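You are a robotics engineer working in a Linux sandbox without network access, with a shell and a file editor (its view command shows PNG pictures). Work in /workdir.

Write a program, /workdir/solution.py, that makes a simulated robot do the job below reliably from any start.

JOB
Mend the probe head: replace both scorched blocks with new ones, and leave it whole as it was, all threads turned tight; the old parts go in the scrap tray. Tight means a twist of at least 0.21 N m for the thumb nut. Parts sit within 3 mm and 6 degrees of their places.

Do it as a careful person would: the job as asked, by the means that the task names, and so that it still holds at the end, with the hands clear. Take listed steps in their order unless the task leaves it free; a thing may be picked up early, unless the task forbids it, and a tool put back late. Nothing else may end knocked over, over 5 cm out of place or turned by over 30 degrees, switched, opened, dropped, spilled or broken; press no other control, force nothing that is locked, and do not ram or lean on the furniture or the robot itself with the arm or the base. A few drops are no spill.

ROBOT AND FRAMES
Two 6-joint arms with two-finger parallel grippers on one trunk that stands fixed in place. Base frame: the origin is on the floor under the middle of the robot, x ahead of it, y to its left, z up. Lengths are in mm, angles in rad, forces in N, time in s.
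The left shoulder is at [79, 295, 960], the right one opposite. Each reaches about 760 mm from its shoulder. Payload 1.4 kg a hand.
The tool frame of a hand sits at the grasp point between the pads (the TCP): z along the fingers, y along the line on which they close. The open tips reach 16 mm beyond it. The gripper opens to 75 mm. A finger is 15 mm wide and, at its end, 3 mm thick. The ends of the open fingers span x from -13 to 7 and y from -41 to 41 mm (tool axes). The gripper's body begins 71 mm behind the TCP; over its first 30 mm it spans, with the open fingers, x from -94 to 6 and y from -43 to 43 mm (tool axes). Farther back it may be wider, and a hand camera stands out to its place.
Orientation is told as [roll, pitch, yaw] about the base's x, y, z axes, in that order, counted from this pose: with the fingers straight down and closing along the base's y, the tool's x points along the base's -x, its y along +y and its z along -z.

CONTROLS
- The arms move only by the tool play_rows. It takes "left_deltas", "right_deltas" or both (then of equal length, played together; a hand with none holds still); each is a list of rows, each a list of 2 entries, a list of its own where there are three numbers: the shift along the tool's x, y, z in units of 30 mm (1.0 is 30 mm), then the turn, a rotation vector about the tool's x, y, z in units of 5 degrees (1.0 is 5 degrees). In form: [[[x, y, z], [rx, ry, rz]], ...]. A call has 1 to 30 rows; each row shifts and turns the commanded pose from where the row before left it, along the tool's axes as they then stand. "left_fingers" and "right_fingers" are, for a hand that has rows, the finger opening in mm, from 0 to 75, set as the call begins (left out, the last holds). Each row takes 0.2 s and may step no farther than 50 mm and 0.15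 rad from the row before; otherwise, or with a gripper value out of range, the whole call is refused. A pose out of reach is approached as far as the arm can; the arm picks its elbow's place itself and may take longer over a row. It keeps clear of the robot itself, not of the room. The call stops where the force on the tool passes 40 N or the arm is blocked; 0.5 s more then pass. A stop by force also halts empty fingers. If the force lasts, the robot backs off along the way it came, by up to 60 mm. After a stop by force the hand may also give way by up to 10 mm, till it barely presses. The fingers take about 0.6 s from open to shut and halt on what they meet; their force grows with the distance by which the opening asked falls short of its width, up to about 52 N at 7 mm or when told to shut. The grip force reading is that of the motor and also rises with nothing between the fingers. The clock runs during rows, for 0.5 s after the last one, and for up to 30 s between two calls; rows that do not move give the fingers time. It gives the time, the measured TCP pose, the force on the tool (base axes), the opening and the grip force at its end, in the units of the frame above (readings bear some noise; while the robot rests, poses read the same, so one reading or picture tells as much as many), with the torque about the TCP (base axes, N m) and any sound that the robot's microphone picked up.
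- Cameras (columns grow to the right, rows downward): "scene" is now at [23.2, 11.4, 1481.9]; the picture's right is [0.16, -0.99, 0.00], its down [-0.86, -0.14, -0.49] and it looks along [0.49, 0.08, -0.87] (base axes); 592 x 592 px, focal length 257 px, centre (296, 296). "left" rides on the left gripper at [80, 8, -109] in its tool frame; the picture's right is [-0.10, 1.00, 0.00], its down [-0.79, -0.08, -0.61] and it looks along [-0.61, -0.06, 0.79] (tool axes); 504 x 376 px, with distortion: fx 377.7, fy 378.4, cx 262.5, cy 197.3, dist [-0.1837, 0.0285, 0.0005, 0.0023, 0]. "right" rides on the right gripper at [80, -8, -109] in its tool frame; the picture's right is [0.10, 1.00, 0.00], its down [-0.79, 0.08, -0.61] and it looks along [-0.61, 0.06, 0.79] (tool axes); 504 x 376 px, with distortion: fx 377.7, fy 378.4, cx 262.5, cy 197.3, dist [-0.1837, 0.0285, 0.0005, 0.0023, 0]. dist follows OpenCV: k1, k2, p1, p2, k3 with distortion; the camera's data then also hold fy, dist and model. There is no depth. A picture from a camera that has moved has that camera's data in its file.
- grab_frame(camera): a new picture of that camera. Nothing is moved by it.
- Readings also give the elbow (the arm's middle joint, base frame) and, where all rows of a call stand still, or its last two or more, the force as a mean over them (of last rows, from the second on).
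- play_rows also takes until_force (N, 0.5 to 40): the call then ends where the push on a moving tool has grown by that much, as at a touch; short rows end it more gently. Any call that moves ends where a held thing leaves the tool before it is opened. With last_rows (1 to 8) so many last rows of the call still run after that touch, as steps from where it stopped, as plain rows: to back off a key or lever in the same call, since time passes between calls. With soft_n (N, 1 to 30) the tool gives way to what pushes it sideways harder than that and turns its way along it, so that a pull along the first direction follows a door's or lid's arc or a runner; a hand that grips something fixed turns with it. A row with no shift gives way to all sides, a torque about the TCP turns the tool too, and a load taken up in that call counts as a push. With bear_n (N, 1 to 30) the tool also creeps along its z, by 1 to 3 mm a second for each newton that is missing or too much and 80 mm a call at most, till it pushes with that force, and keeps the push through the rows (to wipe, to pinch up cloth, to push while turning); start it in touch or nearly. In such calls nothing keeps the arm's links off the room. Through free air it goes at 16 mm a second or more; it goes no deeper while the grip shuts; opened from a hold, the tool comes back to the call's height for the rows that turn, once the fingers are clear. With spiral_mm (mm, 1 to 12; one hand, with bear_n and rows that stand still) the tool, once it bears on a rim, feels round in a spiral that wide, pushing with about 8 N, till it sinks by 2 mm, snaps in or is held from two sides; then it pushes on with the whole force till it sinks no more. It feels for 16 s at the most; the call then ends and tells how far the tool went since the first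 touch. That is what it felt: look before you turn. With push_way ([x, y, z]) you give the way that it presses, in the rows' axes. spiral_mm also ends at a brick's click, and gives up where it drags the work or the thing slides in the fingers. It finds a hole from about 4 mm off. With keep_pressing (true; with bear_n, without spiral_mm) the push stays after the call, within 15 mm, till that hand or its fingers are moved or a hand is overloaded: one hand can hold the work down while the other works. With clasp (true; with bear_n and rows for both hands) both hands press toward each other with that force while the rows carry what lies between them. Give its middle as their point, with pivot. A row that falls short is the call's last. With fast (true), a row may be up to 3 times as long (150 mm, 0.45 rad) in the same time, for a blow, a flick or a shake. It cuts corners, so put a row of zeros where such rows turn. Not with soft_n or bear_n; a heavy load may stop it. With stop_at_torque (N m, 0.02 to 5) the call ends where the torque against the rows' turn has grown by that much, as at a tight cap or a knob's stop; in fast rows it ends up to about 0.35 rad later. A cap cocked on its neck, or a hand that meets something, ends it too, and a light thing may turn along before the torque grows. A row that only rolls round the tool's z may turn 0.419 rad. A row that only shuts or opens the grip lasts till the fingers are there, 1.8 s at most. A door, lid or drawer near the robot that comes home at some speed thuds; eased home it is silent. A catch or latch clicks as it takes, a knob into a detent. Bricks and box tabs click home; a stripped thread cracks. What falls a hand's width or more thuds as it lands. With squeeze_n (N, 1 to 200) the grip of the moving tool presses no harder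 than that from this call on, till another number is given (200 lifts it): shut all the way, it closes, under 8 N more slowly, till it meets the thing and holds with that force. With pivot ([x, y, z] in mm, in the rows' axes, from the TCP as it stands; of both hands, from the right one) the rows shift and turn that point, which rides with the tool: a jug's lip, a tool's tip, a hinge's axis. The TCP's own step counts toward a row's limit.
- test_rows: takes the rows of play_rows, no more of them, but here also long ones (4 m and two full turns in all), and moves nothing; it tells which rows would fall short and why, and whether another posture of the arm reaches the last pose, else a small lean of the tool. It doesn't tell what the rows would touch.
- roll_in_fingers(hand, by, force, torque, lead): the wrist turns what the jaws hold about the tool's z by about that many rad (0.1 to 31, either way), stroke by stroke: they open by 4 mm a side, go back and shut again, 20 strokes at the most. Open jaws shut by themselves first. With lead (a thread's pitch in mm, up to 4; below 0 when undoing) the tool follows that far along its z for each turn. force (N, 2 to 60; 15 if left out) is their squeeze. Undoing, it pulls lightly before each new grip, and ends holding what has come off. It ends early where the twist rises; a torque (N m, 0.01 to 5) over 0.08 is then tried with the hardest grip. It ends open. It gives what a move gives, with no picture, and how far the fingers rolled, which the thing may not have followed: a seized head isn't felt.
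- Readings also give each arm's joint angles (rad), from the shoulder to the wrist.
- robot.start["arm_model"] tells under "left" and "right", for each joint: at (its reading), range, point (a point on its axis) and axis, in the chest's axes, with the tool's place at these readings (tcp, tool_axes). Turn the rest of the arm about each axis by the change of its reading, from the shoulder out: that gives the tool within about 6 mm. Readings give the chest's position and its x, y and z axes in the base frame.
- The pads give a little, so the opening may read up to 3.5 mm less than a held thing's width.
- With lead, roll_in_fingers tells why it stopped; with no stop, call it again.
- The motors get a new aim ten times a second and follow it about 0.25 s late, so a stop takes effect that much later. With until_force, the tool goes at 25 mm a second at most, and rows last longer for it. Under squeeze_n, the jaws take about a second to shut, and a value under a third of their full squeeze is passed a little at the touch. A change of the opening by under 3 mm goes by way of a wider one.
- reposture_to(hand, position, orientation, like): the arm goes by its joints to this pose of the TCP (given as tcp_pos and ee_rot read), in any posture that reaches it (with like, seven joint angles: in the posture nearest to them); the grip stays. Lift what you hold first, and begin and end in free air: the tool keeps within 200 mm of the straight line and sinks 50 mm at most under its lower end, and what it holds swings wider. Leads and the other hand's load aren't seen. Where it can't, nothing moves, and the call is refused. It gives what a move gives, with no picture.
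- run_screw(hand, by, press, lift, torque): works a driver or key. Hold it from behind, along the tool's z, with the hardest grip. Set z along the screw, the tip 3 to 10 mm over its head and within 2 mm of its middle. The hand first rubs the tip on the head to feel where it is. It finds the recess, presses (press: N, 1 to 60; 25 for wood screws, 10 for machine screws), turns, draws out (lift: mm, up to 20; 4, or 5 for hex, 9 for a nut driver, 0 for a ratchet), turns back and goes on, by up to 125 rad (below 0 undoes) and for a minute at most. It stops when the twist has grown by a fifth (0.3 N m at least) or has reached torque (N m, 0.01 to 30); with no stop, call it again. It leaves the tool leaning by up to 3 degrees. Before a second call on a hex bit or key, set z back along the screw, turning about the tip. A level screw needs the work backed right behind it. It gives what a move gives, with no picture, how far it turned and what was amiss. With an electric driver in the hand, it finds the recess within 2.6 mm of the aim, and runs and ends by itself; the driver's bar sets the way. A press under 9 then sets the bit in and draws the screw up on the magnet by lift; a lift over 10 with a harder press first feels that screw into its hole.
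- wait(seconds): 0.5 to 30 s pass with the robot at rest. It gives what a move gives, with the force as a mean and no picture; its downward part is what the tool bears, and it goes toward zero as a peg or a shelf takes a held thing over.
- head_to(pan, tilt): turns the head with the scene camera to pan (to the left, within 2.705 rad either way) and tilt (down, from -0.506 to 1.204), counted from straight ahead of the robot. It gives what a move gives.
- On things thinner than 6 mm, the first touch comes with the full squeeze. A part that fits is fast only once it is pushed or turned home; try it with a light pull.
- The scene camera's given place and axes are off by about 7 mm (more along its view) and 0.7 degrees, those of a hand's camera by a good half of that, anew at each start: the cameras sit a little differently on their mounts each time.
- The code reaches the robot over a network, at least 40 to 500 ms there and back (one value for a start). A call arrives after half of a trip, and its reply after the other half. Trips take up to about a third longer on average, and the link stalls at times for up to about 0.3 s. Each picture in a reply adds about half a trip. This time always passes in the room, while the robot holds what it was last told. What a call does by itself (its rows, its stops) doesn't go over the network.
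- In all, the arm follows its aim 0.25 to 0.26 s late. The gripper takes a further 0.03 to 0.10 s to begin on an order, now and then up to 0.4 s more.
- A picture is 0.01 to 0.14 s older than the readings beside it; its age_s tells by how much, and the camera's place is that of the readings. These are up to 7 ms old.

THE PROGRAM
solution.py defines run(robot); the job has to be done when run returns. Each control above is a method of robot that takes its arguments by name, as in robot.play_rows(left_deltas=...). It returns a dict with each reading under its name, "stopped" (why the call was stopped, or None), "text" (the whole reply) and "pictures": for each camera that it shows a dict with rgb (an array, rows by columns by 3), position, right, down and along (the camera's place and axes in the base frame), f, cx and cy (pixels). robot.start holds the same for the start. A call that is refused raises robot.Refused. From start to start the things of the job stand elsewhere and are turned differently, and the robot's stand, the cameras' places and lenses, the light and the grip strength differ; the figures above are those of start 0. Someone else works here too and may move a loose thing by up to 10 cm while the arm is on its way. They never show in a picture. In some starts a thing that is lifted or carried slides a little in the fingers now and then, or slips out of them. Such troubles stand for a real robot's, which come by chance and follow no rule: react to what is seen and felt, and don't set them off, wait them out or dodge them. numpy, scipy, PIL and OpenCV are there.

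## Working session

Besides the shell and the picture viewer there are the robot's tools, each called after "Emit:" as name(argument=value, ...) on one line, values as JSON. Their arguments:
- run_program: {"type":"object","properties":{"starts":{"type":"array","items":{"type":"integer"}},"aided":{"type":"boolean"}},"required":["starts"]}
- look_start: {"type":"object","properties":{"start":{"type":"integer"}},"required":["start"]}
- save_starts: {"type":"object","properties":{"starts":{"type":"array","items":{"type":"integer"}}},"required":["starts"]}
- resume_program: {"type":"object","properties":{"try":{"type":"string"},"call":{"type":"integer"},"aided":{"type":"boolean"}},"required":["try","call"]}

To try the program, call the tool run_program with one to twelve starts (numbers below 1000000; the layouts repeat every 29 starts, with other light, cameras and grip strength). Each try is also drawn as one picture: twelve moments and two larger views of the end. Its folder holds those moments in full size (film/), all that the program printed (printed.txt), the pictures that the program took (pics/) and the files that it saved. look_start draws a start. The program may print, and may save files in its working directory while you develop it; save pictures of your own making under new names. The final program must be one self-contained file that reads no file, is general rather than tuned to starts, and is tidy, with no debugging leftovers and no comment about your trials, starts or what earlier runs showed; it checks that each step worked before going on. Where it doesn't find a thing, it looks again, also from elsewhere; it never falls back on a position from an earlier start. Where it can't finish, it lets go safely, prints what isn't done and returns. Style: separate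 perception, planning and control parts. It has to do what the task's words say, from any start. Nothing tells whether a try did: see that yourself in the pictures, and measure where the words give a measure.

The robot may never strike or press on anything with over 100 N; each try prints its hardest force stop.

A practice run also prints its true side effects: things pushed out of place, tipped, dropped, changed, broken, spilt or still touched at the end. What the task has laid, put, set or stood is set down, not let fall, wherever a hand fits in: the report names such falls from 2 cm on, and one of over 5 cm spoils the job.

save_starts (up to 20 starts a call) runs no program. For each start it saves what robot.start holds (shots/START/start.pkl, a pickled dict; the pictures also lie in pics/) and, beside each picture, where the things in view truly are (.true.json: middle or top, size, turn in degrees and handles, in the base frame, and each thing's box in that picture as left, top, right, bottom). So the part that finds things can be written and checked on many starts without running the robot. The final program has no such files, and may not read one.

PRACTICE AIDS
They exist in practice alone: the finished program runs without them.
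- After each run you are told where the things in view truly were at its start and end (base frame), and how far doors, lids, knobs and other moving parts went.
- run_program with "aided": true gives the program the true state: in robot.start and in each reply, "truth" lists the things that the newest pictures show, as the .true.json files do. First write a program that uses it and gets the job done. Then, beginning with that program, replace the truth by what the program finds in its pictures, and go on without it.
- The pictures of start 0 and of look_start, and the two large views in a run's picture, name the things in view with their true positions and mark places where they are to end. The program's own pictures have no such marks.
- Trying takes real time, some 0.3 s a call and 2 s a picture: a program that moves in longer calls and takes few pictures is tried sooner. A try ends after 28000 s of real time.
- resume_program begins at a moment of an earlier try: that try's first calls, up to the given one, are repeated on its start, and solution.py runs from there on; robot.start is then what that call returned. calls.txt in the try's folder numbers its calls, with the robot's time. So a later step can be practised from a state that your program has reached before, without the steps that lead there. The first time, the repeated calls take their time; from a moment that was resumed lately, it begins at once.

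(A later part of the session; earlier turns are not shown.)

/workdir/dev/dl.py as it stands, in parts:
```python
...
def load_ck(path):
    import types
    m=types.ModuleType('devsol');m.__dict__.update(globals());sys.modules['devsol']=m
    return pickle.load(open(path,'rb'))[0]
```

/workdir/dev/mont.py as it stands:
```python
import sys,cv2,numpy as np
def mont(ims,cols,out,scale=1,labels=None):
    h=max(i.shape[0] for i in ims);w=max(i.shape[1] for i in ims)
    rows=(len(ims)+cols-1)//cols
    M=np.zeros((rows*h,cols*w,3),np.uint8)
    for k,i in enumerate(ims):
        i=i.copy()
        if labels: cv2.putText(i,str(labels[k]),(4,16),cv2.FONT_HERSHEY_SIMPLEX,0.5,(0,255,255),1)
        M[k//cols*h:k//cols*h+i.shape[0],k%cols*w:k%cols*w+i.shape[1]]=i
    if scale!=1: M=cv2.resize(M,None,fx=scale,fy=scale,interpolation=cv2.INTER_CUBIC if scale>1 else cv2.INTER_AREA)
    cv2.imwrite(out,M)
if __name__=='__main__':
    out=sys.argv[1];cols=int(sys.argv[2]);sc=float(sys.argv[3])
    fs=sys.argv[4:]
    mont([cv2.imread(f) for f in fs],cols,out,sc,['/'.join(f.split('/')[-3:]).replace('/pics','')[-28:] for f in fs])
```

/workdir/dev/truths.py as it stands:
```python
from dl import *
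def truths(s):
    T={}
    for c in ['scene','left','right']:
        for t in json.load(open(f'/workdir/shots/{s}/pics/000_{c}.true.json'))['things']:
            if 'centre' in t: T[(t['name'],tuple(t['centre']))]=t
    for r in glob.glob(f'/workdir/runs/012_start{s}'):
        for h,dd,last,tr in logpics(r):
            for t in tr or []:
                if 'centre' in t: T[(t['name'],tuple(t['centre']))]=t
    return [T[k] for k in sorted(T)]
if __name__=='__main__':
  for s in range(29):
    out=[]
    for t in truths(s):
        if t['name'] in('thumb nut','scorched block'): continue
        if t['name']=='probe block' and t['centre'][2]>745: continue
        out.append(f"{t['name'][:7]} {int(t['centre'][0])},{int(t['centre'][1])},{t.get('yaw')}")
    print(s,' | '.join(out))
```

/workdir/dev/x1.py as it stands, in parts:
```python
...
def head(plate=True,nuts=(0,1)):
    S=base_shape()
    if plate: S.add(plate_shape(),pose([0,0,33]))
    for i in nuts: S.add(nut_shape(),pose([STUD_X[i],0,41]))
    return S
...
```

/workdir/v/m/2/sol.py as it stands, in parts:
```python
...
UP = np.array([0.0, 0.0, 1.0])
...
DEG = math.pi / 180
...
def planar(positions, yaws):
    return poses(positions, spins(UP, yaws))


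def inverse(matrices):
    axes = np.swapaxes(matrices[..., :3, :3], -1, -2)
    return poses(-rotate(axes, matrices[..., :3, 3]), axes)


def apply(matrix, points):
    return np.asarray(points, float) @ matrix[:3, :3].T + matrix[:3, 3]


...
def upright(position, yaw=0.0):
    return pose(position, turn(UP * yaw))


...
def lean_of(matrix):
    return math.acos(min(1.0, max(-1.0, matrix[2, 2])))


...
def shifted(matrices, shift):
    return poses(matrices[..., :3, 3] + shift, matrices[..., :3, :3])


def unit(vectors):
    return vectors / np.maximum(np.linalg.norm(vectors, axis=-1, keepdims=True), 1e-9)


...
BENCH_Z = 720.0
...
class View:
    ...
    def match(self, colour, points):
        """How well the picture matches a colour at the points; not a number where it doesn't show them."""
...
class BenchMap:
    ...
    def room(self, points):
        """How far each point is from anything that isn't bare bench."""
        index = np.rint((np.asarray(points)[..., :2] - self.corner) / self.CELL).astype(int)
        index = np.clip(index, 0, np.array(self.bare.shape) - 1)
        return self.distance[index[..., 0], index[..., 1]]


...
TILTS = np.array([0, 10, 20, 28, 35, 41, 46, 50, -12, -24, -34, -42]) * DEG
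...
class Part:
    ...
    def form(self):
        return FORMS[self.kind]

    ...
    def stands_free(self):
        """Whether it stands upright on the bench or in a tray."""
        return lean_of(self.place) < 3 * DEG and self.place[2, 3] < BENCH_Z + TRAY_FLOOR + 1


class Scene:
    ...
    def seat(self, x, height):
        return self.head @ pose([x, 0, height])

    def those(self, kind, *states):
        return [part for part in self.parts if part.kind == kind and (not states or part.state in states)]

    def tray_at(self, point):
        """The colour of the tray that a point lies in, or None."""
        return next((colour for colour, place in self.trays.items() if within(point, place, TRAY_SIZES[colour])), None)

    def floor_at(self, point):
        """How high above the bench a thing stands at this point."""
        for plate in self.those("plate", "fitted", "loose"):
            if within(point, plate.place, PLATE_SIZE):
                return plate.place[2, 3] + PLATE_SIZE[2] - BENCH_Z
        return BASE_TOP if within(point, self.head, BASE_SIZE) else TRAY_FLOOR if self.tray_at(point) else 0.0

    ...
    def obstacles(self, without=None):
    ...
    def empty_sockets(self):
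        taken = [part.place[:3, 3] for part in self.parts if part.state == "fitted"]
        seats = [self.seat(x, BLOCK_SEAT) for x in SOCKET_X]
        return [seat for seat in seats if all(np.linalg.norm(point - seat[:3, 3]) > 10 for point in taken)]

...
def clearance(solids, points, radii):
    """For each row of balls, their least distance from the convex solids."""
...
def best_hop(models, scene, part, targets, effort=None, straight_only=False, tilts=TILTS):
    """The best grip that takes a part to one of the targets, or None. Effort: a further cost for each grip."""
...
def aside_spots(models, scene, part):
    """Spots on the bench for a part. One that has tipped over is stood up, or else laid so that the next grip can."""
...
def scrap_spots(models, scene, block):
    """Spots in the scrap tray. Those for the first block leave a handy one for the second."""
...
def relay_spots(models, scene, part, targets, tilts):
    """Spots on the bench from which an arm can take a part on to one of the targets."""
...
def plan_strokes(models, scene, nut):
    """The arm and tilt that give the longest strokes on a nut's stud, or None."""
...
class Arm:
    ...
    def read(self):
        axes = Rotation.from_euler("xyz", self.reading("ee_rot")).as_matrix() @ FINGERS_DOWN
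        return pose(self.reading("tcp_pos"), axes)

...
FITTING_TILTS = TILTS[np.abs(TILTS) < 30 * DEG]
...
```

View /workdir/v/a.png

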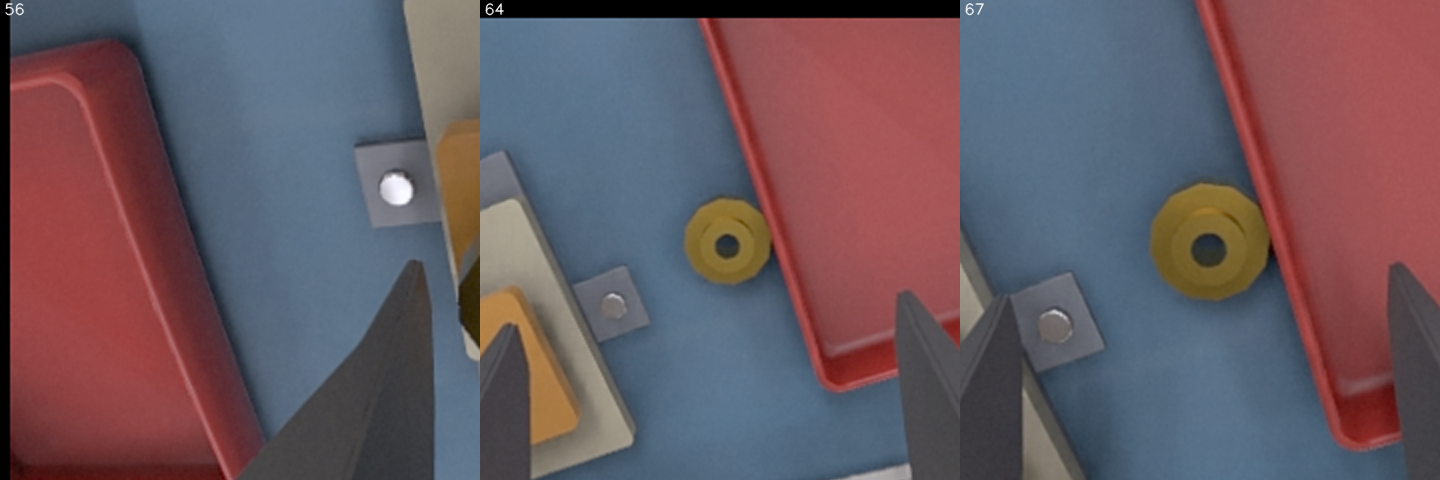

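```bash
cd /workdir && grep -h "slipped\|askew\|no longer\|not in its" runs/0{16,17,19,20,22,23,24}_start*/printed.txt | sed 's/.*: //' | sort | uniq -c | sort -rn | head -20; cat dev/plan1.py dev/dl.py dev/tail.py; cat dev/events.py | head -80
```

```text
      4 the right thumb nut slipped out of the fingers.
      4 the left thumb nut slipped out of the fingers.
      2 the block from socket 3 slipped out of the fingers.
      1 the spare block 2 slipped out of the fingers.
      1 the spare block 1 sits too far askew in the fingers.
      1 the spare block 1 is no longer where it was.
      1 the scrap tray was no longer where it had been.
      1 the block from socket 1 slipped out of the fingers.
from truths import *
def models_of(s):
    d=pickle.load(open(f'/workdir/shots/{s}/start.pkl','rb'))
    chest=pose(d["chest position"], Rotation.from_matrix(np.transpose(d["chest axes"])).as_matrix())
    return [ArmModel(h,Linkage(d['arm_model'][h],chest)) for h in('left','right')]
def scene_of(s):
    T=truths(s);up=lambda t,z=720:upright([*t['centre'][:2],z],t['yaw']*DEG)
    g=lambda n:[t for t in T if t['name']==n]
    S=Scene(up(g('guard plate')[0]))
    if g('leaflet'): S.leaflet=up(g('leaflet')[0])
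    else: S.leaflet=S.head@pose([0,240,0])
    S.trays['red']=up(g('scrap tray')[0])
    if g('green spares tray'): S.trays['green']=up(g('green spares tray')[0])
    P=lambda n,k,x,z:Part(n,k,S.seat(x,z),S.seat(x,z))
    S.parts=[P('nutA','nut',-94,41),P('nutB','nut',94,41),P('plate','plate',0,33)]+[P(f'b{i}','old' if i%2==0 else 'new',x,8) for i,x in enumerate(SOCKET_X)]
    S.parts+=[Part('spare','new',up(t,724)) for t in g('probe block') if t['centre'][2]<745]
    L=apply(inverse(S.head),S.bench.cells)
    class V: match=staticmethod(lambda c,p:1.0*((L[...,1]>-200)&(L[...,1]<400)&(L[...,0]<470)&(S.bench.cells[...,0]>185)))
    S.bench.add(V)
    return S
def gs(g): return None if g is None else f"{g.side[0]} yaw{math.degrees(yaw_of(g.tool@pose(axes=FINGERS_DOWN))):.0f} t{math.degrees(math.acos(-g.tool[2,2])):.0f} w{g.width:.0f} sk{g.skew/DEG:.0f} c{g.cost:.1f}"
if __name__=='__main__':
  for s in [int(a) for a in sys.argv[1:]] or range(29):
    M=models_of(s);S=scene_of(s);t0=time.time();out=[]
    for n in S.those('nut'):
        k=plan_strokes(M,S,n);out.append(k and f'{k.side[0]} t{k.tilt/DEG:.0f} {k.low/DEG:.0f}+{(k.high-k.low)/DEG:.0f}')
    t1=time.time()
    S.parts=S.parts[2:]
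    pl=S.parts[0]
    out.append(gs(best_hop(M,S,pl,S.free_spots(224,52,np.array([0,20,-20,45,-45,90])*DEG,pl.place[:3,3]))))
    t2=time.time()
    S.parts=S.parts[1:]
    olds=S.those('old');S.parts=[p for p in S.parts if p.kind!='old']
    for p in S.those('new','loose'):
        seats=np.array([o.seat@upright([0,0,0],y) for o in olds for y in(0,math.pi)])
        g=best_hop(M,S,p,(seats,np.zeros(4)),straight_only=True)
        r=np.linalg.norm(p.place[:2,3]-[60,-300])
        if g is None: out.append(f'r{r:.0f} STAGE '+str(gs(best_hop(M,S,p,S.free_spots(34,34,np.arange(0,360,30)*DEG,S.head[:3,3])))))
        else: out.append(f'r{r:.0f} '+gs(g))
    print(s,' | '.join(map(str,out)),np.round([t1-t0,t2-t1,time.time()-t2],1))
"""dev loader: executes src parts in one namespace"""
import glob,pickle,sys,json,time
for _f in sorted(glob.glob('/workdir/src/[a-z]_*.py')):
    exec(compile(open(_f).read(),_f,'exec'))
sys.path.insert(0,'/workdir/dev')
from mont import mont
np.set_printoptions(suppress=True,precision=2,linewidth=170)
def readpose(o,h): return pose(o[h+'_tcp_pos'],Rotation.from_euler('xyz',o[h+'_ee_rot']).as_matrix()@FINGERS_DOWN)
def draw(pic,items,scale=2,gamma=0.7):
    im=(255*(pic.rgb[...,::-1]/255)**gamma).astype(np.uint8)
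    im=cv2.resize(im,None,fx=scale,fy=scale,interpolation=cv2.INTER_CUBIC)
    for shape,place,col in items:
        o=Outline(pic,shape,place)
        for p in o.pixels:
            cv2.circle(im,(int(((p[0]+.5)*scale-.5)*16),int(((p[1]+.5)*scale-.5)*16)),12,col,-1,cv2.LINE_AA,4)
    return im
def logpics(run):
    """(hand, picture data, last readings, truth)"""
    L=pickle.load(open(run+'/log.pkl','rb'));out=[];last=None
    for n,k,o in L:
        if 'left_tcp_pos' in o: last=o
        if n=='grab_frame': out.append((k['camera'],o['pictures'][k['camera']],last,o.get('truth')))
    return out
def load_ck(path):
    import types
    m=types.ModuleType('devsol');m.__dict__.update(globals());sys.modules['devsol']=m
    return pickle.load(open(path,'rb'))[0]


# ---- dev tracing (not part of the final program) ----
import pickle,traceback,time
np.set_printoptions(suppress=True,precision=2,linewidth=220)
class Rec:
    def __init__(s,r,offset=0): s.r=r;s.start=r.start;s.Refused=r.Refused;s.log=[('start',{},r.start)];s.offset=offset;s.notes={}
    def n(s): return s.offset+len(s.log)-1
    def __getattr__(s,n):
        def f(**k):
            o=getattr(s.r,n)(**k);s.log.append((n,k,o if n=='grab_frame' else {**o,'pictures':{}}));return o
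        return f
    def save(s): pickle.dump(s.log,open('log.pkl','wb'));pickle.dump(s.notes,open('notes.pkl','wb'));TR.flush()
TR=open('trace.txt','w')
def tr(*a): print(*a,file=TR)
def caller():
    skip=('<lambda>','<genexpr>','play','glide','follow','look','work','attempt','run','caller','<module>','go','_play','_look')
    names=[f.name for f in traceback.extract_stack()[::-1] if f.filename==caller.__code__.co_filename and f.name not in skip]
    return '<'.join(names[:4])
_play=Arm.play
def play(a,commands,fingers=None,**k):
    r=_play(a,commands,fingers,**k);o=a.link.readings;lag=a.lag();W=a.where()
    J=a.link.robot.job;H=inverse(J.scene.head) if J.scene else np.eye(4)
    ld='' if not a.load else 'load %s'%(H@W@a.hold)[:3,3].round(1)
    tr(f'[{a.link.robot.n()}] t={o["clock"]:.0f} {a.side[0]} {caller()} n={len(commands)}',f'f={fingers:.0f}' if fingers is not None else '','tcp',(H@W)[:3,3].round(1),'lag',lag[:3].round(1),(lag[3:]/DEG).round(1),'F',np.round(o[a.side+'_ft_force']),'Tz',round(o[a.side+'_torque'][2],2),'w',a.opening(),ld,(r or '')[:40])
    return r
Arm.play=play
_look=Looker.look
def look(J,arm,without=None):
    before=arm.where();v=_look(J,arm,without);R=J.link.robot;d=difference(v.tool,before)
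    tr(f'[{R.n()}] LOOK {arm.side[0]} {caller()} fixed={v.fixed}',d[:3].round(1),(d[3:]/DEG).round(2),'tilt',round(math.acos(min(1,-v.tool[2,2]))/DEG))
    R.notes[R.n()]=dict(side=arm.side,camera=v.camera,tool=v.tool,fixed=v.fixed,tic=arm.tool_in_camera,opening=arm.opening(),load=arm.load and arm.load.kind,hold=arm.hold,grasp=arm.grasp,head=J.scene.head,parts=[(p.name,p.kind,p.state,p.place.copy(),p.secure,p.seat) for p in J.scene.parts],trays=dict(J.scene.trays),leaflet=J.scene.leaflet,i=len(R.log)-1,caller=caller(),without=without and without.name)
    return v
Looker.look=look
_held=fit_held
def fit_held(view,form,hold):
    h,slid=_held(view,form,hold);d=None if h is None else difference(h,hold)
    tr('      hold',d if d is None else (d[:3].round(1),(d[3:]/DEG).round(1)),'SLID'*int(slid));return h,slid
_srise=seat_rise
def seat_rise(view,form,seat,others):
    r=_srise(view,form,seat,others);tr('      seat rise',r and round(r,1));return r
_sight=Looker.sighting
def sighting(J,part,view):
    r=_sight(J,part,view);tr('      sighting',part.name,r if r is None else ((inverse(J.scene.head)@r)[:3,3].round(1),round(lean_of(r)/DEG)));return r
Looker.sighting=sighting
_tray=Looker.see_tray
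def see_tray(J,colour,view):
    b=J.scene.trays.get(colour);r=_tray(J,colour,view)
    if r: d=difference(J.scene.trays[colour],np.eye(4) if b is None else b);tr('      tray',colour,d[:2].round(1),round(d[5]/DEG,1))
    return r
Looker.see_tray=see_tray
_rise=nut_rise
def nut_rise(view,seat,expected):
    r=_rise(view,seat,expected);tr('      rise',r and round(r,1),'reckoned',round(expected,1));return r
_see=Looker.see_part
def see_part(J,arm,part,view):
    before=part.place;z=arm.height();r=_see(J,arm,part,view);d=difference(part.place,before)
    tr('      see',part.name,r,d[:3].round(1),round(d[5]/DEG,1),'dz',round(arm.height()-z,1));return r
Looker.see_part=see_part
def keep(J,name):
    R=J.link.robot;J.link.robot=None;rd=J.link.readings;J.link.readings={k:v for k,v in rd.items() if k not in('pictures',)}
    pickle.dump((J,R.n()),open(f'ck_{R.n()}.pkl','wb'));J.link.robot=R;J.link.readings=rd
    tr('STEP',name,'from call',R.n(),'t',rd['clock']);TR.flush()
_attempt=Job.attempt
def attempt(J,name,action):
    keep(J,name)
    def traced():
        try: action()
        except Trouble as t: tr('TROUBLE',t);raise
    return _attempt(J,name,traced)
Job.attempt=attempt
import sys as _sys,types as _types
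_m=_types.ModuleType('devsol');_sys.modules['devsol']=_m
for _k,_v in list(globals().items()):
    if isinstance(_v,type) and _v.__module__==Job.__module__ and _v is not Job: _v.__module__='devsol';setattr(_m,_k,_v)
Job.__module__='devsol';_m.Job=Job
def begin(robot,ck=None):
    if ck is None:
        R=Rec(robot);J=Job(R)
    else:
        J,n=pickle.load(open(ck,'rb'));R=Rec(robot,n);J.link.robot=R
        for p in J.scene.parts if J.scene else (): p.place=np.array(p.place)
    R.job=J
    return R,J
def run(robot):
    R,J=begin(robot,CK)
    try: J.work()
    finally: R.save()
"""mock troubles: EV=slip:<kind>:<rest>[:<nth travel call>] | move:<kind>"""
from dl import *
def make(spec,seed):
    rng=np.random.default_rng(seed);a=spec.split(':');st=dict(n=0,done=False)
    def ev(s,h):
        if st['done']: return
        if a[0]=='slip' and s.held[h] and s.held[h][0].kind==a[1] and not s.held[h][0].thread:
            p=s.held[h][0];st['n']+=1
            if st['n']>=int(a[3]):
                st['done']=True;s.held[h]=None;s.w[h]=0
                p.place=shifted(p.place,[*rng.normal(size=2)*(25 if a[1]!='plate' else 3),0]);z=s.floor(p)
                p.place=upright([*p.place[:2,3],z],rng.uniform(0,6.28) if a[1]!='plate' else yaw_of(p.place))@p.form.rests[int(a[2])]
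                print('EVENT slip',p.name,apply(inverse(s.S.head),p.place[:3,3]).round(),round(lean_of(p.place)/DEG))
        if a[0]=='move' and s.t>float(a[2]) and not any(s.held.values()):
            st['done']=True;d=unit(np.r_[rng.normal(size=2),0])*rng.uniform(50,100)
            if a[1] in TRAYS:
                old=s.S.trays[a[1]];s.S.move_tray(a[1],shifted(old,d))
            else:
                p=s.S.those(a[1])[0];p.place=shifted(p.place,d)
            print('EVENT move',a[1],d.round())
    return ev
```

```bash
cd /workdir && cat src/d_finding.py
```

```text
# =============================================================================
# Perception, part 3: finding things in a picture whose camera pose is known
# =============================================================================

FLOORS = (0.0, TRAY_FLOOR, PLATE_SIZE[2], BASE_TOP, NUT_SEAT)
TIPPED = 25 * DEG


class View:
    """A picture and the poses of its camera and hand in the base frame. Fixed: the head in it gave those poses."""

    def __init__(self, picture, camera, tool=None, fixed=False):
        self.picture, self.camera, self.tool, self.fixed = picture, camera, tool, fixed

    def pixels(self, points):
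        """Where points appear, and whether the picture shows them."""
        local = apply(inverse(self.camera), points)
        pixels = self.picture.project(local)
        return pixels, self.picture.shows(pixels) & (local[..., 2] > 25)

    def on_level(self, pixels, height):
        """The points at this height above the bench that the pixels show."""
        rays = self.picture.rays(pixels) @ self.camera[:3, :3].T
        return self.camera[:3, 3] + rays * ((BENCH_Z + height - self.camera[2, 3]) / np.minimum(rays[:, 2:], -0.05))

    def mask(self, shape, margin):
        """Leaves out of the picture what a solid between the camera and the bench covers."""
        picture = self.picture
        grid = np.dstack(np.meshgrid(np.arange(2, picture.width, 4), np.arange(2, picture.height, 4)))
        covered = shape.hides(self.camera[:3, 3], self.on_level(grid.reshape(-1, 2), 0), -margin)
        picture.hidden |= cv2.resize(np.uint8(covered.reshape(grid.shape[:2])), (picture.width, picture.height)) > 0
        return self

    def match(self, colour, points):
        """How well the picture matches a colour at the points; not a number where it doesn't show them."""
        if not np.size(points):
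            return np.full(1, np.nan)
        pixels, shown = self.pixels(np.reshape(points, (-1, 3)))
        values = np.concatenate([sample(self.picture.colour(colour), pixels[first:first + 30000])
                                 for first in range(0, len(pixels), 30000)])
        return np.where(shown, values, np.nan).reshape(np.shape(points)[:-1])

    def share(self, colour, points):
        """The share of the shown points that have the colour, and the share of the points that are shown."""
        values = self.match(colour, points)
        shown = np.isfinite(values)
        return (values[shown] > 0.4).sum() / max(1, shown.sum()), shown.mean()

    def patches(self, colour, heights):
        """The patches of a colour, each laid on the levels at these heights."""
        match = self.picture.colour(colour)
        masks = [(match > 0.5) & ~self.picture.hidden]
        if colour == "brass":
            masks = [masks[0] & (match > self.picture.colour("orange") + lead) for lead in (0, 0.25)]
        contours = [contour for mask in masks
                    for contour in cv2.findContours(np.uint8(mask), cv2.RETR_EXTERNAL, cv2.CHAIN_APPROX_NONE)[0]]
        return [[Patch(self.on_level(contour[:, 0], height)) for height in heights]
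                for contour in sorted(contours, key=cv2.contourArea, reverse=True)[:25] if len(contour) >= 8]

    def fit(self, shape, guess, shifts, turns, search=True, frame=None):
        """Fits a shape near a guess. Shifts and turns tell how far off that may be, in a frame or the base's axes."""
        to_camera = inverse(self.camera)
        twists = freedom(to_camera @ (pose(guess[:3, 3]) if frame is None else frame), shifts, turns)
        local = to_camera @ guess
        best = fit_shape(self.picture, shape, local, twists)
        if search:
            rough = search_shape(self.picture, shape, local, twists)
            best = best_fit([best, fit_shape(self.picture, shape, local, twists, rough)])
        best.place = self.camera @ best.place
        return best


class Patch:
    """The hull of a patch of colour, with the pose on the bench, the length and the width of its smallest rectangle."""

    def __init__(self, points):
        self.hull = cv2.convexHull(points[:, :2].astype(np.float32))[:, 0]
        middle, sides, angle = cv2.minAreaRect(self.hull)
        self.place = upright([*middle, BENCH_Z], angle * DEG + (0 if sides[0] > sides[1] else math.pi / 2))
        self.length, self.width = max(sides), min(sides)

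    def covers(self, size):
        """Poses of a rectangle of this size that covers the patch and lies along one of its longest sides."""
        corners = cv2.approxPolyDP(self.hull, 5, True)[:, 0]
        yaws = []
        for side in sorted(np.roll(corners, -1, axis=0) - corners, key=np.linalg.norm, reverse=True)[:3]:
            yaw = math.atan2(side[1], side[0])
            if all(abs(wrap(yaw - other, math.pi / 2)) > 8 * DEG for other in yaws):
                yaws += [yaw, yaw + math.pi / 2]
        for yaw in yaws:
            frame = upright([0, 0, BENCH_Z], yaw)
            flat = self.hull @ frame[:2, :2]
            slack = (np.array(size) - np.ptp(flat, axis=0)) / 2
            if slack.min() > -12:
                for ways in {(a * (slack[0] > 5), b * (slack[1] > 5)) for a in (-1, 1) for b in (-1, 1)}:
                    yield frame @ pose([*(flat.max(axis=0) + flat.min(axis=0)) / 2 + slack * ways, 0])


def on_bench(place):
    return upright([*place[:2, 3], BENCH_Z], yaw_of(place))


def best_fit(fits):
    return max(filter(None, fits), key=lambda fit: fit.support, default=None)


def find_head(view):
    """The head's pose from its guard plate, or None. Its label faces the robot."""
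    shape = base_shape().add(plate_shape(), pose(UP * PLATE_SEAT))
    best, best_score = None, 0.3
    for patch, in view.patches("orange", [PLATE_SEAT + 6]):
        if not (170 < patch.length < 270 and 35 < patch.width < 85):
            continue
        guess = patch.place
        if guess[:3, 1] @ guess[:3, 3] < 0:
            guess = guess @ upright([0, 0, 0], math.pi)
        fit = view.fit(shape, guess, (5, 5, 0), (0, 0, 1.5 * DEG))
        score = min(fit.support + 0.2, view.share("bench", apply(fit.place, ring(300, 170)))[0])
        if score > best_score:
            best, best_score = fit.place, score
    return best


def fit_tray(view, colour, guess):
    """Fits a tray near a guess; None if it isn't there."""
    length, width, height = TRAY_SIZES[colour]
    inside = np.vstack([ring(length - 16, width - 16, height / 2), ring(length - 50, width - 50, height / 2)])
    fit = view.fit(TRAYS[colour], guess, (5, 5, 1), (0, 0, 4 * DEG))
    fit.support = 0.7 * fit.support + 0.3 * view.share(colour, apply(fit.place, inside))[0]
    return fit if fit.support > 0.55 and fit.count > 20 else None


def find_tray(view, colour, near):
    """The best fit of a tray within reach of a point, or None. Part of the tray may be hidden."""
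    *size, height = TRAY_SIZES[colour]
    fits = [fit_tray(view, colour, guess) for patch, in view.patches(colour, [height * 0.8])
            if patch.length > 70 and patch.width > 40 and np.linalg.norm(patch.place[:2, 3] - near[:2]) < 450
            for guess in patch.covers(size)]
    return best_fit(fits)


def find_leaflet(view, head):
    """The pose of the leaflet behind the head, or None: pale inside, with the bench along its lower edges."""
    shape = leaflet_shape()
    low = shape.points[:, 2] < 130
    points, inward = shape.points[low][::2], shape.inward[low, 0][::2]
    x, y, yaw = (grid.ravel() for grid in np.meshgrid(np.arange(-360, 361, 12), np.arange(130, 420, 9),
                                                      np.arange(-40, 41, 3) * DEG))
    places = head @ planar(np.column_stack([x, y, 0 * x]), yaw)
    scores = np.zeros(len(places))
    for way in (1, -1):
        probes = rotate(places[:, None, :3, :3], points + way * 9 * inward) + places[:, None, :3, 3]
        scores -= way * np.nan_to_num(view.match("bench", probes), nan=0.5).mean(axis=1)
    fits = [view.fit(shape, places[index], (8, 8, 4), (0.7 * DEG, 0.7 * DEG, 2 * DEG), search=False)
            for index in np.argsort(-scores)[:12]]
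    best = best_fit(fits)
    return on_bench(best.place) if best.support > 0.45 else None


class BenchMap:
    """Where the bench was seen to be bare."""

    CELL = 4.0

    def __init__(self):
        self.corner = np.array([100.0, -800.0])
        x, y = np.meshgrid(np.arange(200), np.arange(400), indexing="ij")
        self.cells = np.dstack([x * self.CELL + self.corner[0], y * self.CELL + self.corner[1], 0 * x + BENCH_Z])
        self.bare = np.zeros(x.shape, bool)
        self.distance = np.zeros(x.shape, np.float32)

    def add(self, view):
        self.bare |= np.nan_to_num(view.match("bench", self.cells)) > 0.3
        smooth = cv2.medianBlur(np.pad(self.bare, 1).astype(np.uint8), 3)
        self.distance = cv2.distanceTransform(smooth, cv2.DIST_L2, 5)[1:-1, 1:-1] * self.CELL

    def room(self, points):
        """How far each point is from anything that isn't bare bench."""
        index = np.rint((np.asarray(points)[..., :2] - self.corner) / self.CELL).astype(int)
        index = np.clip(index, 0, np.array(self.bare.shape) - 1)
        return self.distance[index[..., 0], index[..., 1]]


def face_points(form, place):
    """Points inside a part's body at which a picture should show its own colour, clear of any pins or holes."""
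    if lean_of(place) > TIPPED:
        return apply(place, form.middle + np.array(list(itertools.product((-0.3, 0, 0.3), repeat=3))) * form.size)
    if form.round:
        return apply(place, np.column_stack([circle(0.35 * form.size[0]), np.full(20, NUT_HEIGHT)]))
    return apply(place, ring(form.size[0] - 5, form.size[1] - 5, form.middle[2], 5))


def face_share(view, form, place, others):
    """The share of a part's face that has the form's colour, and the share of it that the picture shows."""
    points = face_points(form, place)
    open_points = points[~others.hides(view.camera[:3, 3], points)]
    coloured, shown = view.share(form.colour, open_points)
    return coloured, shown * len(open_points) / len(points)


def fit_resting(view, form, guess, others, shift=4.0, yaw=6 * DEG, height=None):
    """Fits a part that rests near a guess, among other solids; None if it isn't there."""
    shape = Shape().add(form.shape).add(others, inverse(guess), only_hiding=True)
    fit = view.fit(shape, guess, (shift, shift, height or (1.2 if view.fixed else 3.0)),
                   (0.3 * DEG, 0.3 * DEG, 0 if form.round and abs(guess[2, 2]) > 0.9 else yaw))
    coloured, shown = face_share(view, form, fit.place, others)
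    fit.rise = fit.place[2, 3] - guess[2, 3]
    fit.place = poses(fit.place[:3, 3] - UP * fit.rise, spins(UP, difference(fit.place, guess)[5]) @ guess[:3, :3])
    return fit if fit.support > 0.45 and fit.count > 10 and coloured > 0.5 and shown > 0.3 else None


def slid_lengthwise(form, fit, refit):
    """A long part also fits fairly well where it is off along its length: the best of the fits along that line."""
    if fit is None or not form.long:
        return fit
    best = best_fit(refit(fit.place @ pose([slide, 0, 0])) for slide in np.arange(-80, 81, 8.0))
    return best if best and best.support > fit.support + 0.05 else fit


def fit_near(view, form, guess, others):
    """Fits a part that rests about where it last was; None if it isn't there."""
    refit = partial(fit_resting, view, form, others=others)
    return slid_lengthwise(form, refit(guess), refit)


def fit_tipped(view, form, spot, others):
    """The best fit of a part that has tipped over at a spot, or None. A block's pins tell its top from its foot."""
    fits = []
    for rest in form.rests[1:]:
        for yaw in np.arange(0, 360 if rest[2, 2] > -0.9 else 1, 30) * DEG:
            fit = fit_resting(view, form, upright(spot, yaw + math.atan2(spot[1], spot[0])) @ rest, others, yaw=10 * DEG)
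            if fit and not form.round:
                pins = ring(*BLOCK_PINS, BLOCK_HEIGHT - 7, 1.5)
                top, foot = (view.share("brass", apply(fit.place, each))[0] for each in (pins, 2 * form.middle - pins))
                fit.support += 0.3 * (top - foot)
            fits.append(fit)
    return best_fit(fits)


def fit_perched(view, form, guess, others):
    """Fits a flat part that may lie on top of other things, or None."""
    place = view.fit(form.shape, guess, (8, 8, 10), 5 * DEG).place
    flat = place[2, 3] < BENCH_Z + 5 and lean_of(place) < 2.5 * DEG
    return fit_near(view, form, on_bench(place) if flat else place, others)


def find_resting(view, form, floor_at, others, tipped=False):
    """Every part of this form that the picture shows at rest. floor_at tells the height that a place has."""
    found, (length, width, _) = [], form.size
    for patches in view.patches(form.colour, np.array(FLOORS) + form.middle[2] + 3):
        fits = []
        for floor, patch in zip(FLOORS, patches):
            spot = patch.place[:3, 3] + UP * floor
            if not (0.6 * length < patch.length < 1.25 * length + 35 and 0.45 * width < patch.width < 1.25 * width + 25):
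                continue
            if form.long:
                fits.append(fit_perched(view, form, upright(spot, yaw_of(patch.place)), others))
            elif abs(floor_at(spot) - floor) < 2 and not others.hides(view.camera[:3, 3], spot[None] + form.middle)[0]:
                fits += [fit_resting(view, form, upright(spot, yaw_of(patch.place) + angle), others, yaw=10 * DEG)
                         for angle in np.arange(0, 1 if form.round else 180, 30) * DEG]
                fallen = fit_tipped(view, form, spot, others) if tipped else None
                if fallen:
                    fallen.support -= 0.04
                    fits.append(fallen)
        fit = best_fit(fits)
        if fit and all(np.linalg.norm(fit.place[:3, 3] - other.place[:3, 3]) > 15 for other in found):
            found.append(fit)
    return found


def fit_held(view, form, hold):
    """Fits a part between the fingers, where it can only slide and swing.

    Gives its pose in the tool's frame (None if it isn't seen), and whether it has clearly slid away from the hold.
    """
    pads = view.tool @ pose(PAD)

    def refit(guess, shift=2.2, swing=1.0):
        return view.fit(form.shape, guess, (shift, 0.5, shift), np.array([0.8, swing, 0.8]) * DEG, frame=pads)

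    first = refit(view.tool @ hold)
    near = slid_lengthwise(form, first, refit)
    swings = np.array([0, -20, 20] if form.round else [0]) * DEG
    far = best_fit(refit(pads @ pose([0, 0, 0], spins([0, 1, 0], swing)) @ inverse(pads) @ near.place, 5.0, 10.0)
                   for swing in swings)
    slide = np.linalg.norm(apply(far.place, form.middle) - apply(near.place, form.middle))
    fit = far if far.support > max(near.support + 0.08, 0.72) and slide < 10 else near
    seen = fit.support > 0.45 and fit.count > 8
    return inverse(view.tool) @ fit.place if seen else None, seen and fit is not first


def seat_rise(view, form, seat, others):
    """How far above its seat a block or the plate sits, or None if it isn't there."""
    fit = fit_resting(view, form, seat, others, 1.0, 2 * DEG, 4.0)
    if fit is None:
        return None
    miss = difference(fit.place, seat)
    return fit.rise if np.linalg.norm(miss[:2]) < 2.5 and abs(miss[5]) < 5 * DEG and fit.rise > -3 else None


def nut_rise(view, seat, expected):
    """How far above its seat a nut is on its stud, or None if it isn't there."""
    form = FORMS["nut"]
    fit = view.fit(form.shape, shifted(seat, UP * expected), (0.5, 0.5, 3), 0.2 * DEG)
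    there = fit.support > 0.4 and view.share("brass", face_points(form, fit.place))[0] > 0.5
    return max(0.0, fit.place[2, 3] - seat[2, 3]) if there else None


def is_bare(view, points, others):
    """Whether the bench is bare at the points, as far as the view shows them."""
    bare, shown = view.share("bench", points[~others.hides(view.camera[:3, 3], points, -2)])
    return bare >= 0.7 or shown < 0.2


def kind_of_block(view, seat, others):
    """Whether a block in the head is a sound blue one or a scorched one; None if the view doesn't tell."""
    (blue, shown), (brown, _) = (face_share(view, FORMS[kind], seat, others) for kind in ("new", "old"))
    if shown > 0.5 and max(blue, brown) > 0.4 and min(blue, brown) < 0.25:
        return "new" if blue > brown else "old"
    return None
```

```bash
cd /workdir && grep -A12 "slipped" runs/0{17,19,22,23,24}_start*/trace.txt | grep "slipped\|sighting" | sed 's/runs.//; s/trace.txt//' | awk '{k=$1} {print}' | cut -c1-130 | head -60; for r in runs/024_start*; do echo $r $(grep "^STEP" $r/trace.txt | sed -E 's/STEP ([a-z]+) .* from call ([0-9]+).*/\1:\2/' | tr '\n' ' '); done
```

```text
017_start2/:TROUBLE the left thumb nut slipped out of the fingers
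017_start2/-      sighting left thumb nut (array([-161.3,  -80.3,   17. ]), 180)
017_start2/-      sighting left thumb nut (array([-161.7,  -81. ,   17. ]), 180)
017_start52/:TROUBLE the left thumb nut slipped out of the fingers
017_start52/-      sighting left thumb nut (array([ 57. , 127.4,  17. ]), 180)
017_start52/-      sighting left thumb nut (array([ 57.7, 127.5,  17. ]), 180)
019_start43/:TROUBLE the block from socket 1 slipped out of the fingers
019_start43/-      sighting block from socket 1 (array([ -78.3, -123.8,    9.6]), 61)
019_start43/-      sighting block from socket 1 (array([ -63.9, -124.1,    0. ]), 0)
019_start51/:TROUBLE the block from socket 3 slipped out of the fingers
019_start51/-      sighting block from socket 3 (array([-220.2,  143. ,    0. ]), 0)
019_start51/-      sighting block from socket 3 (array([-220.5,  142.8,    0. ]), 0)
019_start51/:TROUBLE the block from socket 3 slipped out of the fingers
019_start51/-      sighting block from socket 3 (array([-208.8,  145.3,    0. ]), 0)
019_start51/-      sighting block from socket 3 (array([-208.2,  145.7,    0. ]), 0)
022_start118/:TROUBLE the right thumb nut slipped out of the fingers
022_start118/-      sighting right thumb nut (array([94. ,  0. , 52.2]), 0)
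022_start118/-      sighting right thumb nut (array([ 110.3, -110.7,    0. ]), 0)
022_start120/:TROUBLE the spare block 2 slipped out of the fingers
022_start120/-      sighting spare block 2 (array([-34.1, -67.7,  11.8]), 90)
022_start120/-      sighting spare block 2 (array([-34.9, -65.5,  14.8]), 90)
023_start118/:TROUBLE the right thumb nut slipped out of the fingers
023_start118/-      sighting right thumb nut (array([112.2, -78.8,   0. ]), 0)
023_start118/-      sighting right thumb nut (array([111.8, -69.1,   6.4]), 45)
023_start121/:TROUBLE the right thumb nut slipped out of the fingers
023_start121/-      sighting right thumb nut (array([ 150.2, -121. ,    0. ]), 0)
023_start121/-      sighting right thumb nut (array([ 149.8, -120.7,    0. ]), 0)
024_start159/:TROUBLE the left thumb nut slipped out of the fingers
024_start159/-      sighting left thumb nut (array([-44.3, -88.3,   0. ]), 0)
024_start159/-      sighting left thumb nut (array([-44.4, -88.8,   0. ]), 0)
024_start161/:TROUBLE the left thumb nut slipped out of the fingers
024_start161/-      sighting left thumb nut (array([-177.7,   -7.6,   17. ]), 180)
024_start161/-      sighting left thumb nut (array([-177.5,   -7.9,   17. ]), 180)
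024_start161/:TROUBLE the right thumb nut slipped out of the fingers
024_start161/-      sighting right thumb nut (array([147.5, -92.9,  -0. ]), 0)
024_start161/-      sighting right thumb nut (array([147.7, -94.2,  -0. ]), 0)
runs/024_start118 find:0 unscrew:5 unscrew:73 take:140 find:156 scrap:159 scrap:184 find:208 fit:212 fit:247 put:280 screw:325 screw:400 park:477 park:477
runs/024_start145 find:0 unscrew:5 unscrew:71 take:143 find:163 scrap:166 scrap:185 find:206 fit:210 fit:248 put:304 screw:346 screw:414 park:495 park:495
runs/024_start146 find:0 unscrew:5 unscrew:73 take:146 find:163 scrap:166 scrap:188 find:207 fit:211 fit:247 put:289 screw:333 screw:407 park:480 park:480
runs/024_start147 find:0 unscrew:5 unscrew:74 take:141 find:157 scrap:160 scrap:184 find:207 fit:211 fit:243 put:275 screw:317 screw:388 park:464 park:464
runs/024_start149 find:0 unscrew:5 unscrew:75 take:143 find:160 scrap:163 scrap:183 find:206 fit:209 fit:264 put:317 screw:360 screw:433 park:510 park:510
runs/024_start150 find:0 unscrew:5 unscrew:72 take:139 find:157 scrap:160 scrap:180 find:207 fit:211 fit:260 put:312 screw:355 screw:424 park:495 park:495
runs/024_start153 find:0 unscrew:5 unscrew:71 take:168 find:185 scrap:188 scrap:211 find:233 fit:243 fit:304 put:364 screw:415 screw:489 park:608 park:609
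runs/024_start155 find:0 unscrew:5 unscrew:74 take:153 find:170 scrap:173 scrap:196 find:220 fit:226 fit:282 put:333 screw:375 screw:449 park:542 park:542
runs/024_start159 find:0 unscrew:5 unscrew:75 take:141 find:163 scrap:166 scrap:187 find:209 fit:213 fit:248 put:283 screw:325 find:335 screw:341 screw:412 park:484 park:484
runs/024_start161 find:0 unscrew:5 find:61 stand:67 stand:67 stand:67 stand:67 stand:67 unscrew:67 take:134 find:150 scrap:153 scrap:174 find:199 fit:202 fit:259 put:311 screw:353 screw:353 screw:353 screw:353 screw:353 screw:353 find:362 screw:368 park:442 park:442
runs/024_start162 find:0 unscrew:5 unscrew:72 take:140 find:159 scrap:162 scrap:186 find:207 fit:213 fit:267 put:323 screw:366 screw:437 park:514 park:514
runs/024_start164 find:0 unscrew:5 unscrew:71 take:145 find:162 scrap:165 scrap:182 find:203 fit:207 fit:258 put:313 screw:354 screw:427 park:509 park:509
```

```bash
cd /workdir && cat > dev/mc.py <<'E'
"""planner Monte Carlo: can a dropped part be recovered?  mc.py kind n seed"""
from dl import *
import re,copy
def cks(run):
    return [(m[1],int(m[2])) for m in (re.match(r'STEP (.*) from call (\d+)',l) for l in open(run+'/trace.txt')) if m]
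def scene_at(run,word,nth=0):
    n=[n for s,n in cks(run) if s.startswith(word)][nth]
    return load_ck(f'{run}/ck_{n}.pkl')
def dense(form):
    c=form.corners;return np.vstack([c,(c+form.middle)/2,form.middle[None]])
def drop(S,part,xy,rest,rng):
    axes=upright([0,0,0],rng.uniform(0,6.28))@rest;solids=S.obstacles(part).solids;pts=dense(part.form)
    d=unit(np.r_[rng.normal(size=2),0])
    for s in range(0,50):
        p=np.r_[xy,0]+d*s;place=shifted(axes,p+UP*(BENCH_Z+S.floor_at(p)))
        if clearance(solids,apply(place,pts)+UP*0.3,0)>0.05:
            if S.floor_at(p)==0 and not S.bench.room(p[None])[0]>0 and np.linalg.norm(p[:2]-S.head[:2,3])>190 and not any(np.linalg.norm(p[:2]-t[:2,3])<110 for t in S.trays.values()): return None,0
            return place,s
    return None,0
def recover(J,part):
    S,M=J.scene,J.models;hops=[]
    for _ in range(5):
        if part.kind=='old':
            if S.tray_at(part.place[:3,3])=='red': return hops
            targets=lambda:scrap_spots(M,S,part);models,tilts=M,TILTS
        elif not part.stands_free():
            g=best_hop(M,S,part,aside_spots(M,S,part))
            if g is None: return hops+['FAIL aside']
            part.place=g.target;hops.append(f'aside{lean_of(g.target)/DEG:.0f}');continue
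        elif part.kind=='nut':
            st=plan_strokes(M,S,part);models=[m for m in M if m.side==st.side];tilts=[st.tilt]
            seats=planar(part.seat[:3,3],np.arange(0,360,15)*DEG);targets=lambda:(seats,np.zeros(len(seats)))
        else:
            seats=np.array([s@upright([0,0,0],y) for s in S.empty_sockets() for y in(0,math.pi)]);targets=lambda:(seats,np.zeros(len(seats)));models,tilts=M,FITTING_TILTS
        if best_hop(models,S,part,targets(),straight_only=True,tilts=tilts): return hops
        g=best_hop(M,S,part,relay_spots(models,S,part,targets(),tilts))
        if g is None: return hops+['FAIL relay']
        part.place=g.target;hops.append('relay')
    return hops+['FAIL loop']
def case(kind,seed):
    rng=np.random.default_rng(seed)
    runs=[r for r in sorted(glob.glob('/workdir/runs/02[34]_start*')) if 'mended' in open(r+'/printed.txt').read()]
    run=runs[rng.integers(len(runs))];k=rng.integers(2)
    if kind=='nut':
        later=scene_at(run,'take').scene;J=scene_at(run,'put' if rng.random()<0 else 'screw',0) if rng.random()<.5 else scene_at(run,'take')
        part=J.scene.those('nut')[k];a,b=part.seat[:2,3],later.those('nut')[k].place[:2,3]
        rest=part.form.rests[rng.choice([0,1,2,3],p=[.35,.1,.15,.4])]
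    elif kind=='old':
        J=scene_at(run,'scrap',k);part=J.scene.those('old','fitted')[0];a,b=part.place[:2,3],J.scene.trays['red'][:2,3]
        rest=part.form.rests[rng.integers(5)]
    else:
        J=scene_at(run,'fit',k);part=J.scene.those('new','loose')[0];a,b=part.place[:2,3],J.scene.empty_sockets()[0][:2,3]
        rest=part.form.rests[rng.integers(5)]
    part.state='loose';part.secure=False
    place,s=drop(J.scene,part,a+(b-a)*rng.uniform(0,1)+rng.normal(size=2)*18,rest,rng)
    if place is None: return None
    part.place=place
    return J,part,run,s
if __name__=='__main__':
    kind,n,s0=sys.argv[1],sys.argv[2],int(sys.argv[3]) if len(sys.argv)>3 else 0
    seeds=range(s0,s0+int(n)) if n.isdigit() else [int(x) for x in n.split(',') if x]
    bad=tot=0
    for seed in seeds:
        c=case(kind,seed)
        if c is None: continue
        J,part,run,s=c;L=inverse(J.scene.head)@part.place;t0=time.time()
        d=f'{seed} {run[-8:]} {apply(L,part.form.middle).round()} lean {lean_of(part.place)/DEG:.0f} yaw {math.atan2(L[1,1],L[0,1])/DEG:.0f} pushed {s} tray {J.scene.tray_at(part.place[:3,3])}'
        h=recover(J,part);tot+=1;bad+=any('FAIL' in x for x in h)
        print(d,h,f'{time.time()-t0:.0f}s',flush=True)
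    print('BAD',bad,'of',tot)
E
cd dev && export OMP_NUM_THREADS=1 OPENBLAS_NUM_THREADS=1; (timeout 500 python mc.py nut 120 > ../v/mc_nut.txt 2>&1 &  timeout 500 python mc.py new 100 > ../v/mc_new.txt 2>&1; wait); grep -c . ../v/mc_nut.txt ../v/mc_new.txt; grep "FAIL\|BAD\|Error" ../v/mc_nut.txt ../v/mc_new.txt | cut -d: -f2-
```

```text
../v/mc_nut.txt:115
../v/mc_new.txt:85
4 start149 [ 55. -31.  21.] lean 180 yaw 64 pushed 4 tray None ['FAIL aside'] 1s
18 start159 [-75.  27.  26.] lean 0 yaw 6 pushed 0 tray None ['FAIL aside'] 1s
30 start139 [103. 127.  14.] lean 90 yaw -141 pushed 0 tray None ['FAIL aside'] 1s
33 start159 [-110.  -37.   21.] lean 180 yaw 47 pushed 0 tray None ['FAIL aside'] 1s
40 start145 [ 95. -34.  21.] lean 180 yaw -54 pushed 0 tray None ['FAIL aside'] 1s
42 start138 [ 82. -29.  21.] lean 180 yaw 58 pushed 0 tray None ['FAIL aside'] 1s
65 start148 [-68. -40.  29.] lean 45 yaw -125 pushed 14 tray None ['FAIL aside'] 1s
79 start139 [118.  16.  26.] lean 0 yaw -45 pushed 10 tray None ['FAIL aside'] 0s
112 start151 [-118.   10.   21.] lean 180 yaw 73 pushed 21 tray None ['FAIL aside'] 1s
BAD 9 of 114
6 start158 [195. -14.  17.] lean 61 yaw -107 pushed 0 tray None ['FAIL aside'] 1s
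10 start153 [70. 27. 29.] lean 55 yaw -177 pushed 40 tray None ['FAIL aside'] 0s
13 start159 [63. 26. 30.] lean 90 yaw 115 pushed 14 tray None ['FAIL aside'] 1s
16 start118 [218.  89.  15.] lean 90 yaw -172 pushed 38 tray green ['FAIL aside'] 0s
22 start150 [208.  62.  12.] lean 90 yaw 113 pushed 37 tray None ['FAIL aside'] 1s
26 start155 [223.  21.  21.] lean 61 yaw -28 pushed 18 tray green ['FAIL aside'] 1s
27 start121 [215.  72.  14.] lean 55 yaw 59 pushed 15 tray None ['FAIL aside'] 1s
35 start139 [-67.   9.  30.] lean 90 yaw 180 pushed 0 tray None ['FAIL aside'] 0s
37 start148 [205.   4.  16.] lean 90 yaw -43 pushed 22 tray green ['FAIL aside'] 1s
38 start152 [-4. 26. 29.] lean 55 yaw 148 pushed 37 tray None ['FAIL aside'] 1s
48 start139 [77. 19. 32.] lean 61 yaw 130 pushed 29 tray None ['FAIL aside'] 0s
49 start121 [133. -35.  15.] lean 90 yaw 140 pushed 31 tray None ['FAIL aside'] 1s
50 start153 [ 96. -30.  27.] lean 90 yaw 19 pushed 0 tray None ['FAIL aside'] 0s
55 start164 [228.  97.  16.] lean 90 yaw 39 pushed 0 tray green ['FAIL aside'] 0s
61 start158 [ 31. -17.  27.] lean 90 yaw 145 pushed 9 tray None ['FAIL aside'] 1s
62 start158 [ 91. -26.  32.] lean 61 yaw 108 pushed 0 tray None ['FAIL aside'] 1s
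66 start162 [286.  25.  18.] lean 55 yaw 172 pushed 0 tray green ['FAIL aside'] 0s
74 start151 [20. 30. 29.] lean 55 yaw -36 pushed 34 tray None ['FAIL aside'] 0s
75 start147 [27.  7. 29.] lean 55 yaw 90 pushed 18 tray None ['FAIL aside'] 0s
76 start145 [73. 27. 32.] lean 61 yaw -114 pushed 0 tray None ['FAIL aside'] 1s
82 start149 [178.  -5.  16.] lean 90 yaw 149 pushed 0 tray green ['FAIL aside'] 0s
85 start149 [66. 26. 30.] lean 90 yaw 60 pushed 35 tray None ['FAIL aside'] 0s
88 start118 [65. 27. 30.] lean 90 yaw -136 pushed 30 tray None ['FAIL aside'] 0s
93 start164 [140.  80.  12.] lean 90 yaw 129 pushed 0 tray None ['FAIL aside'] 0s
94 start121 [65. 27. 30.] lean 90 yaw -131 pushed 37 tray None ['FAIL aside'] 1s
98 start156 [203.  31.  12.] lean 90 yaw -100 pushed 24 tray None ['FAIL aside'] 0s
BAD 26 of 84
```

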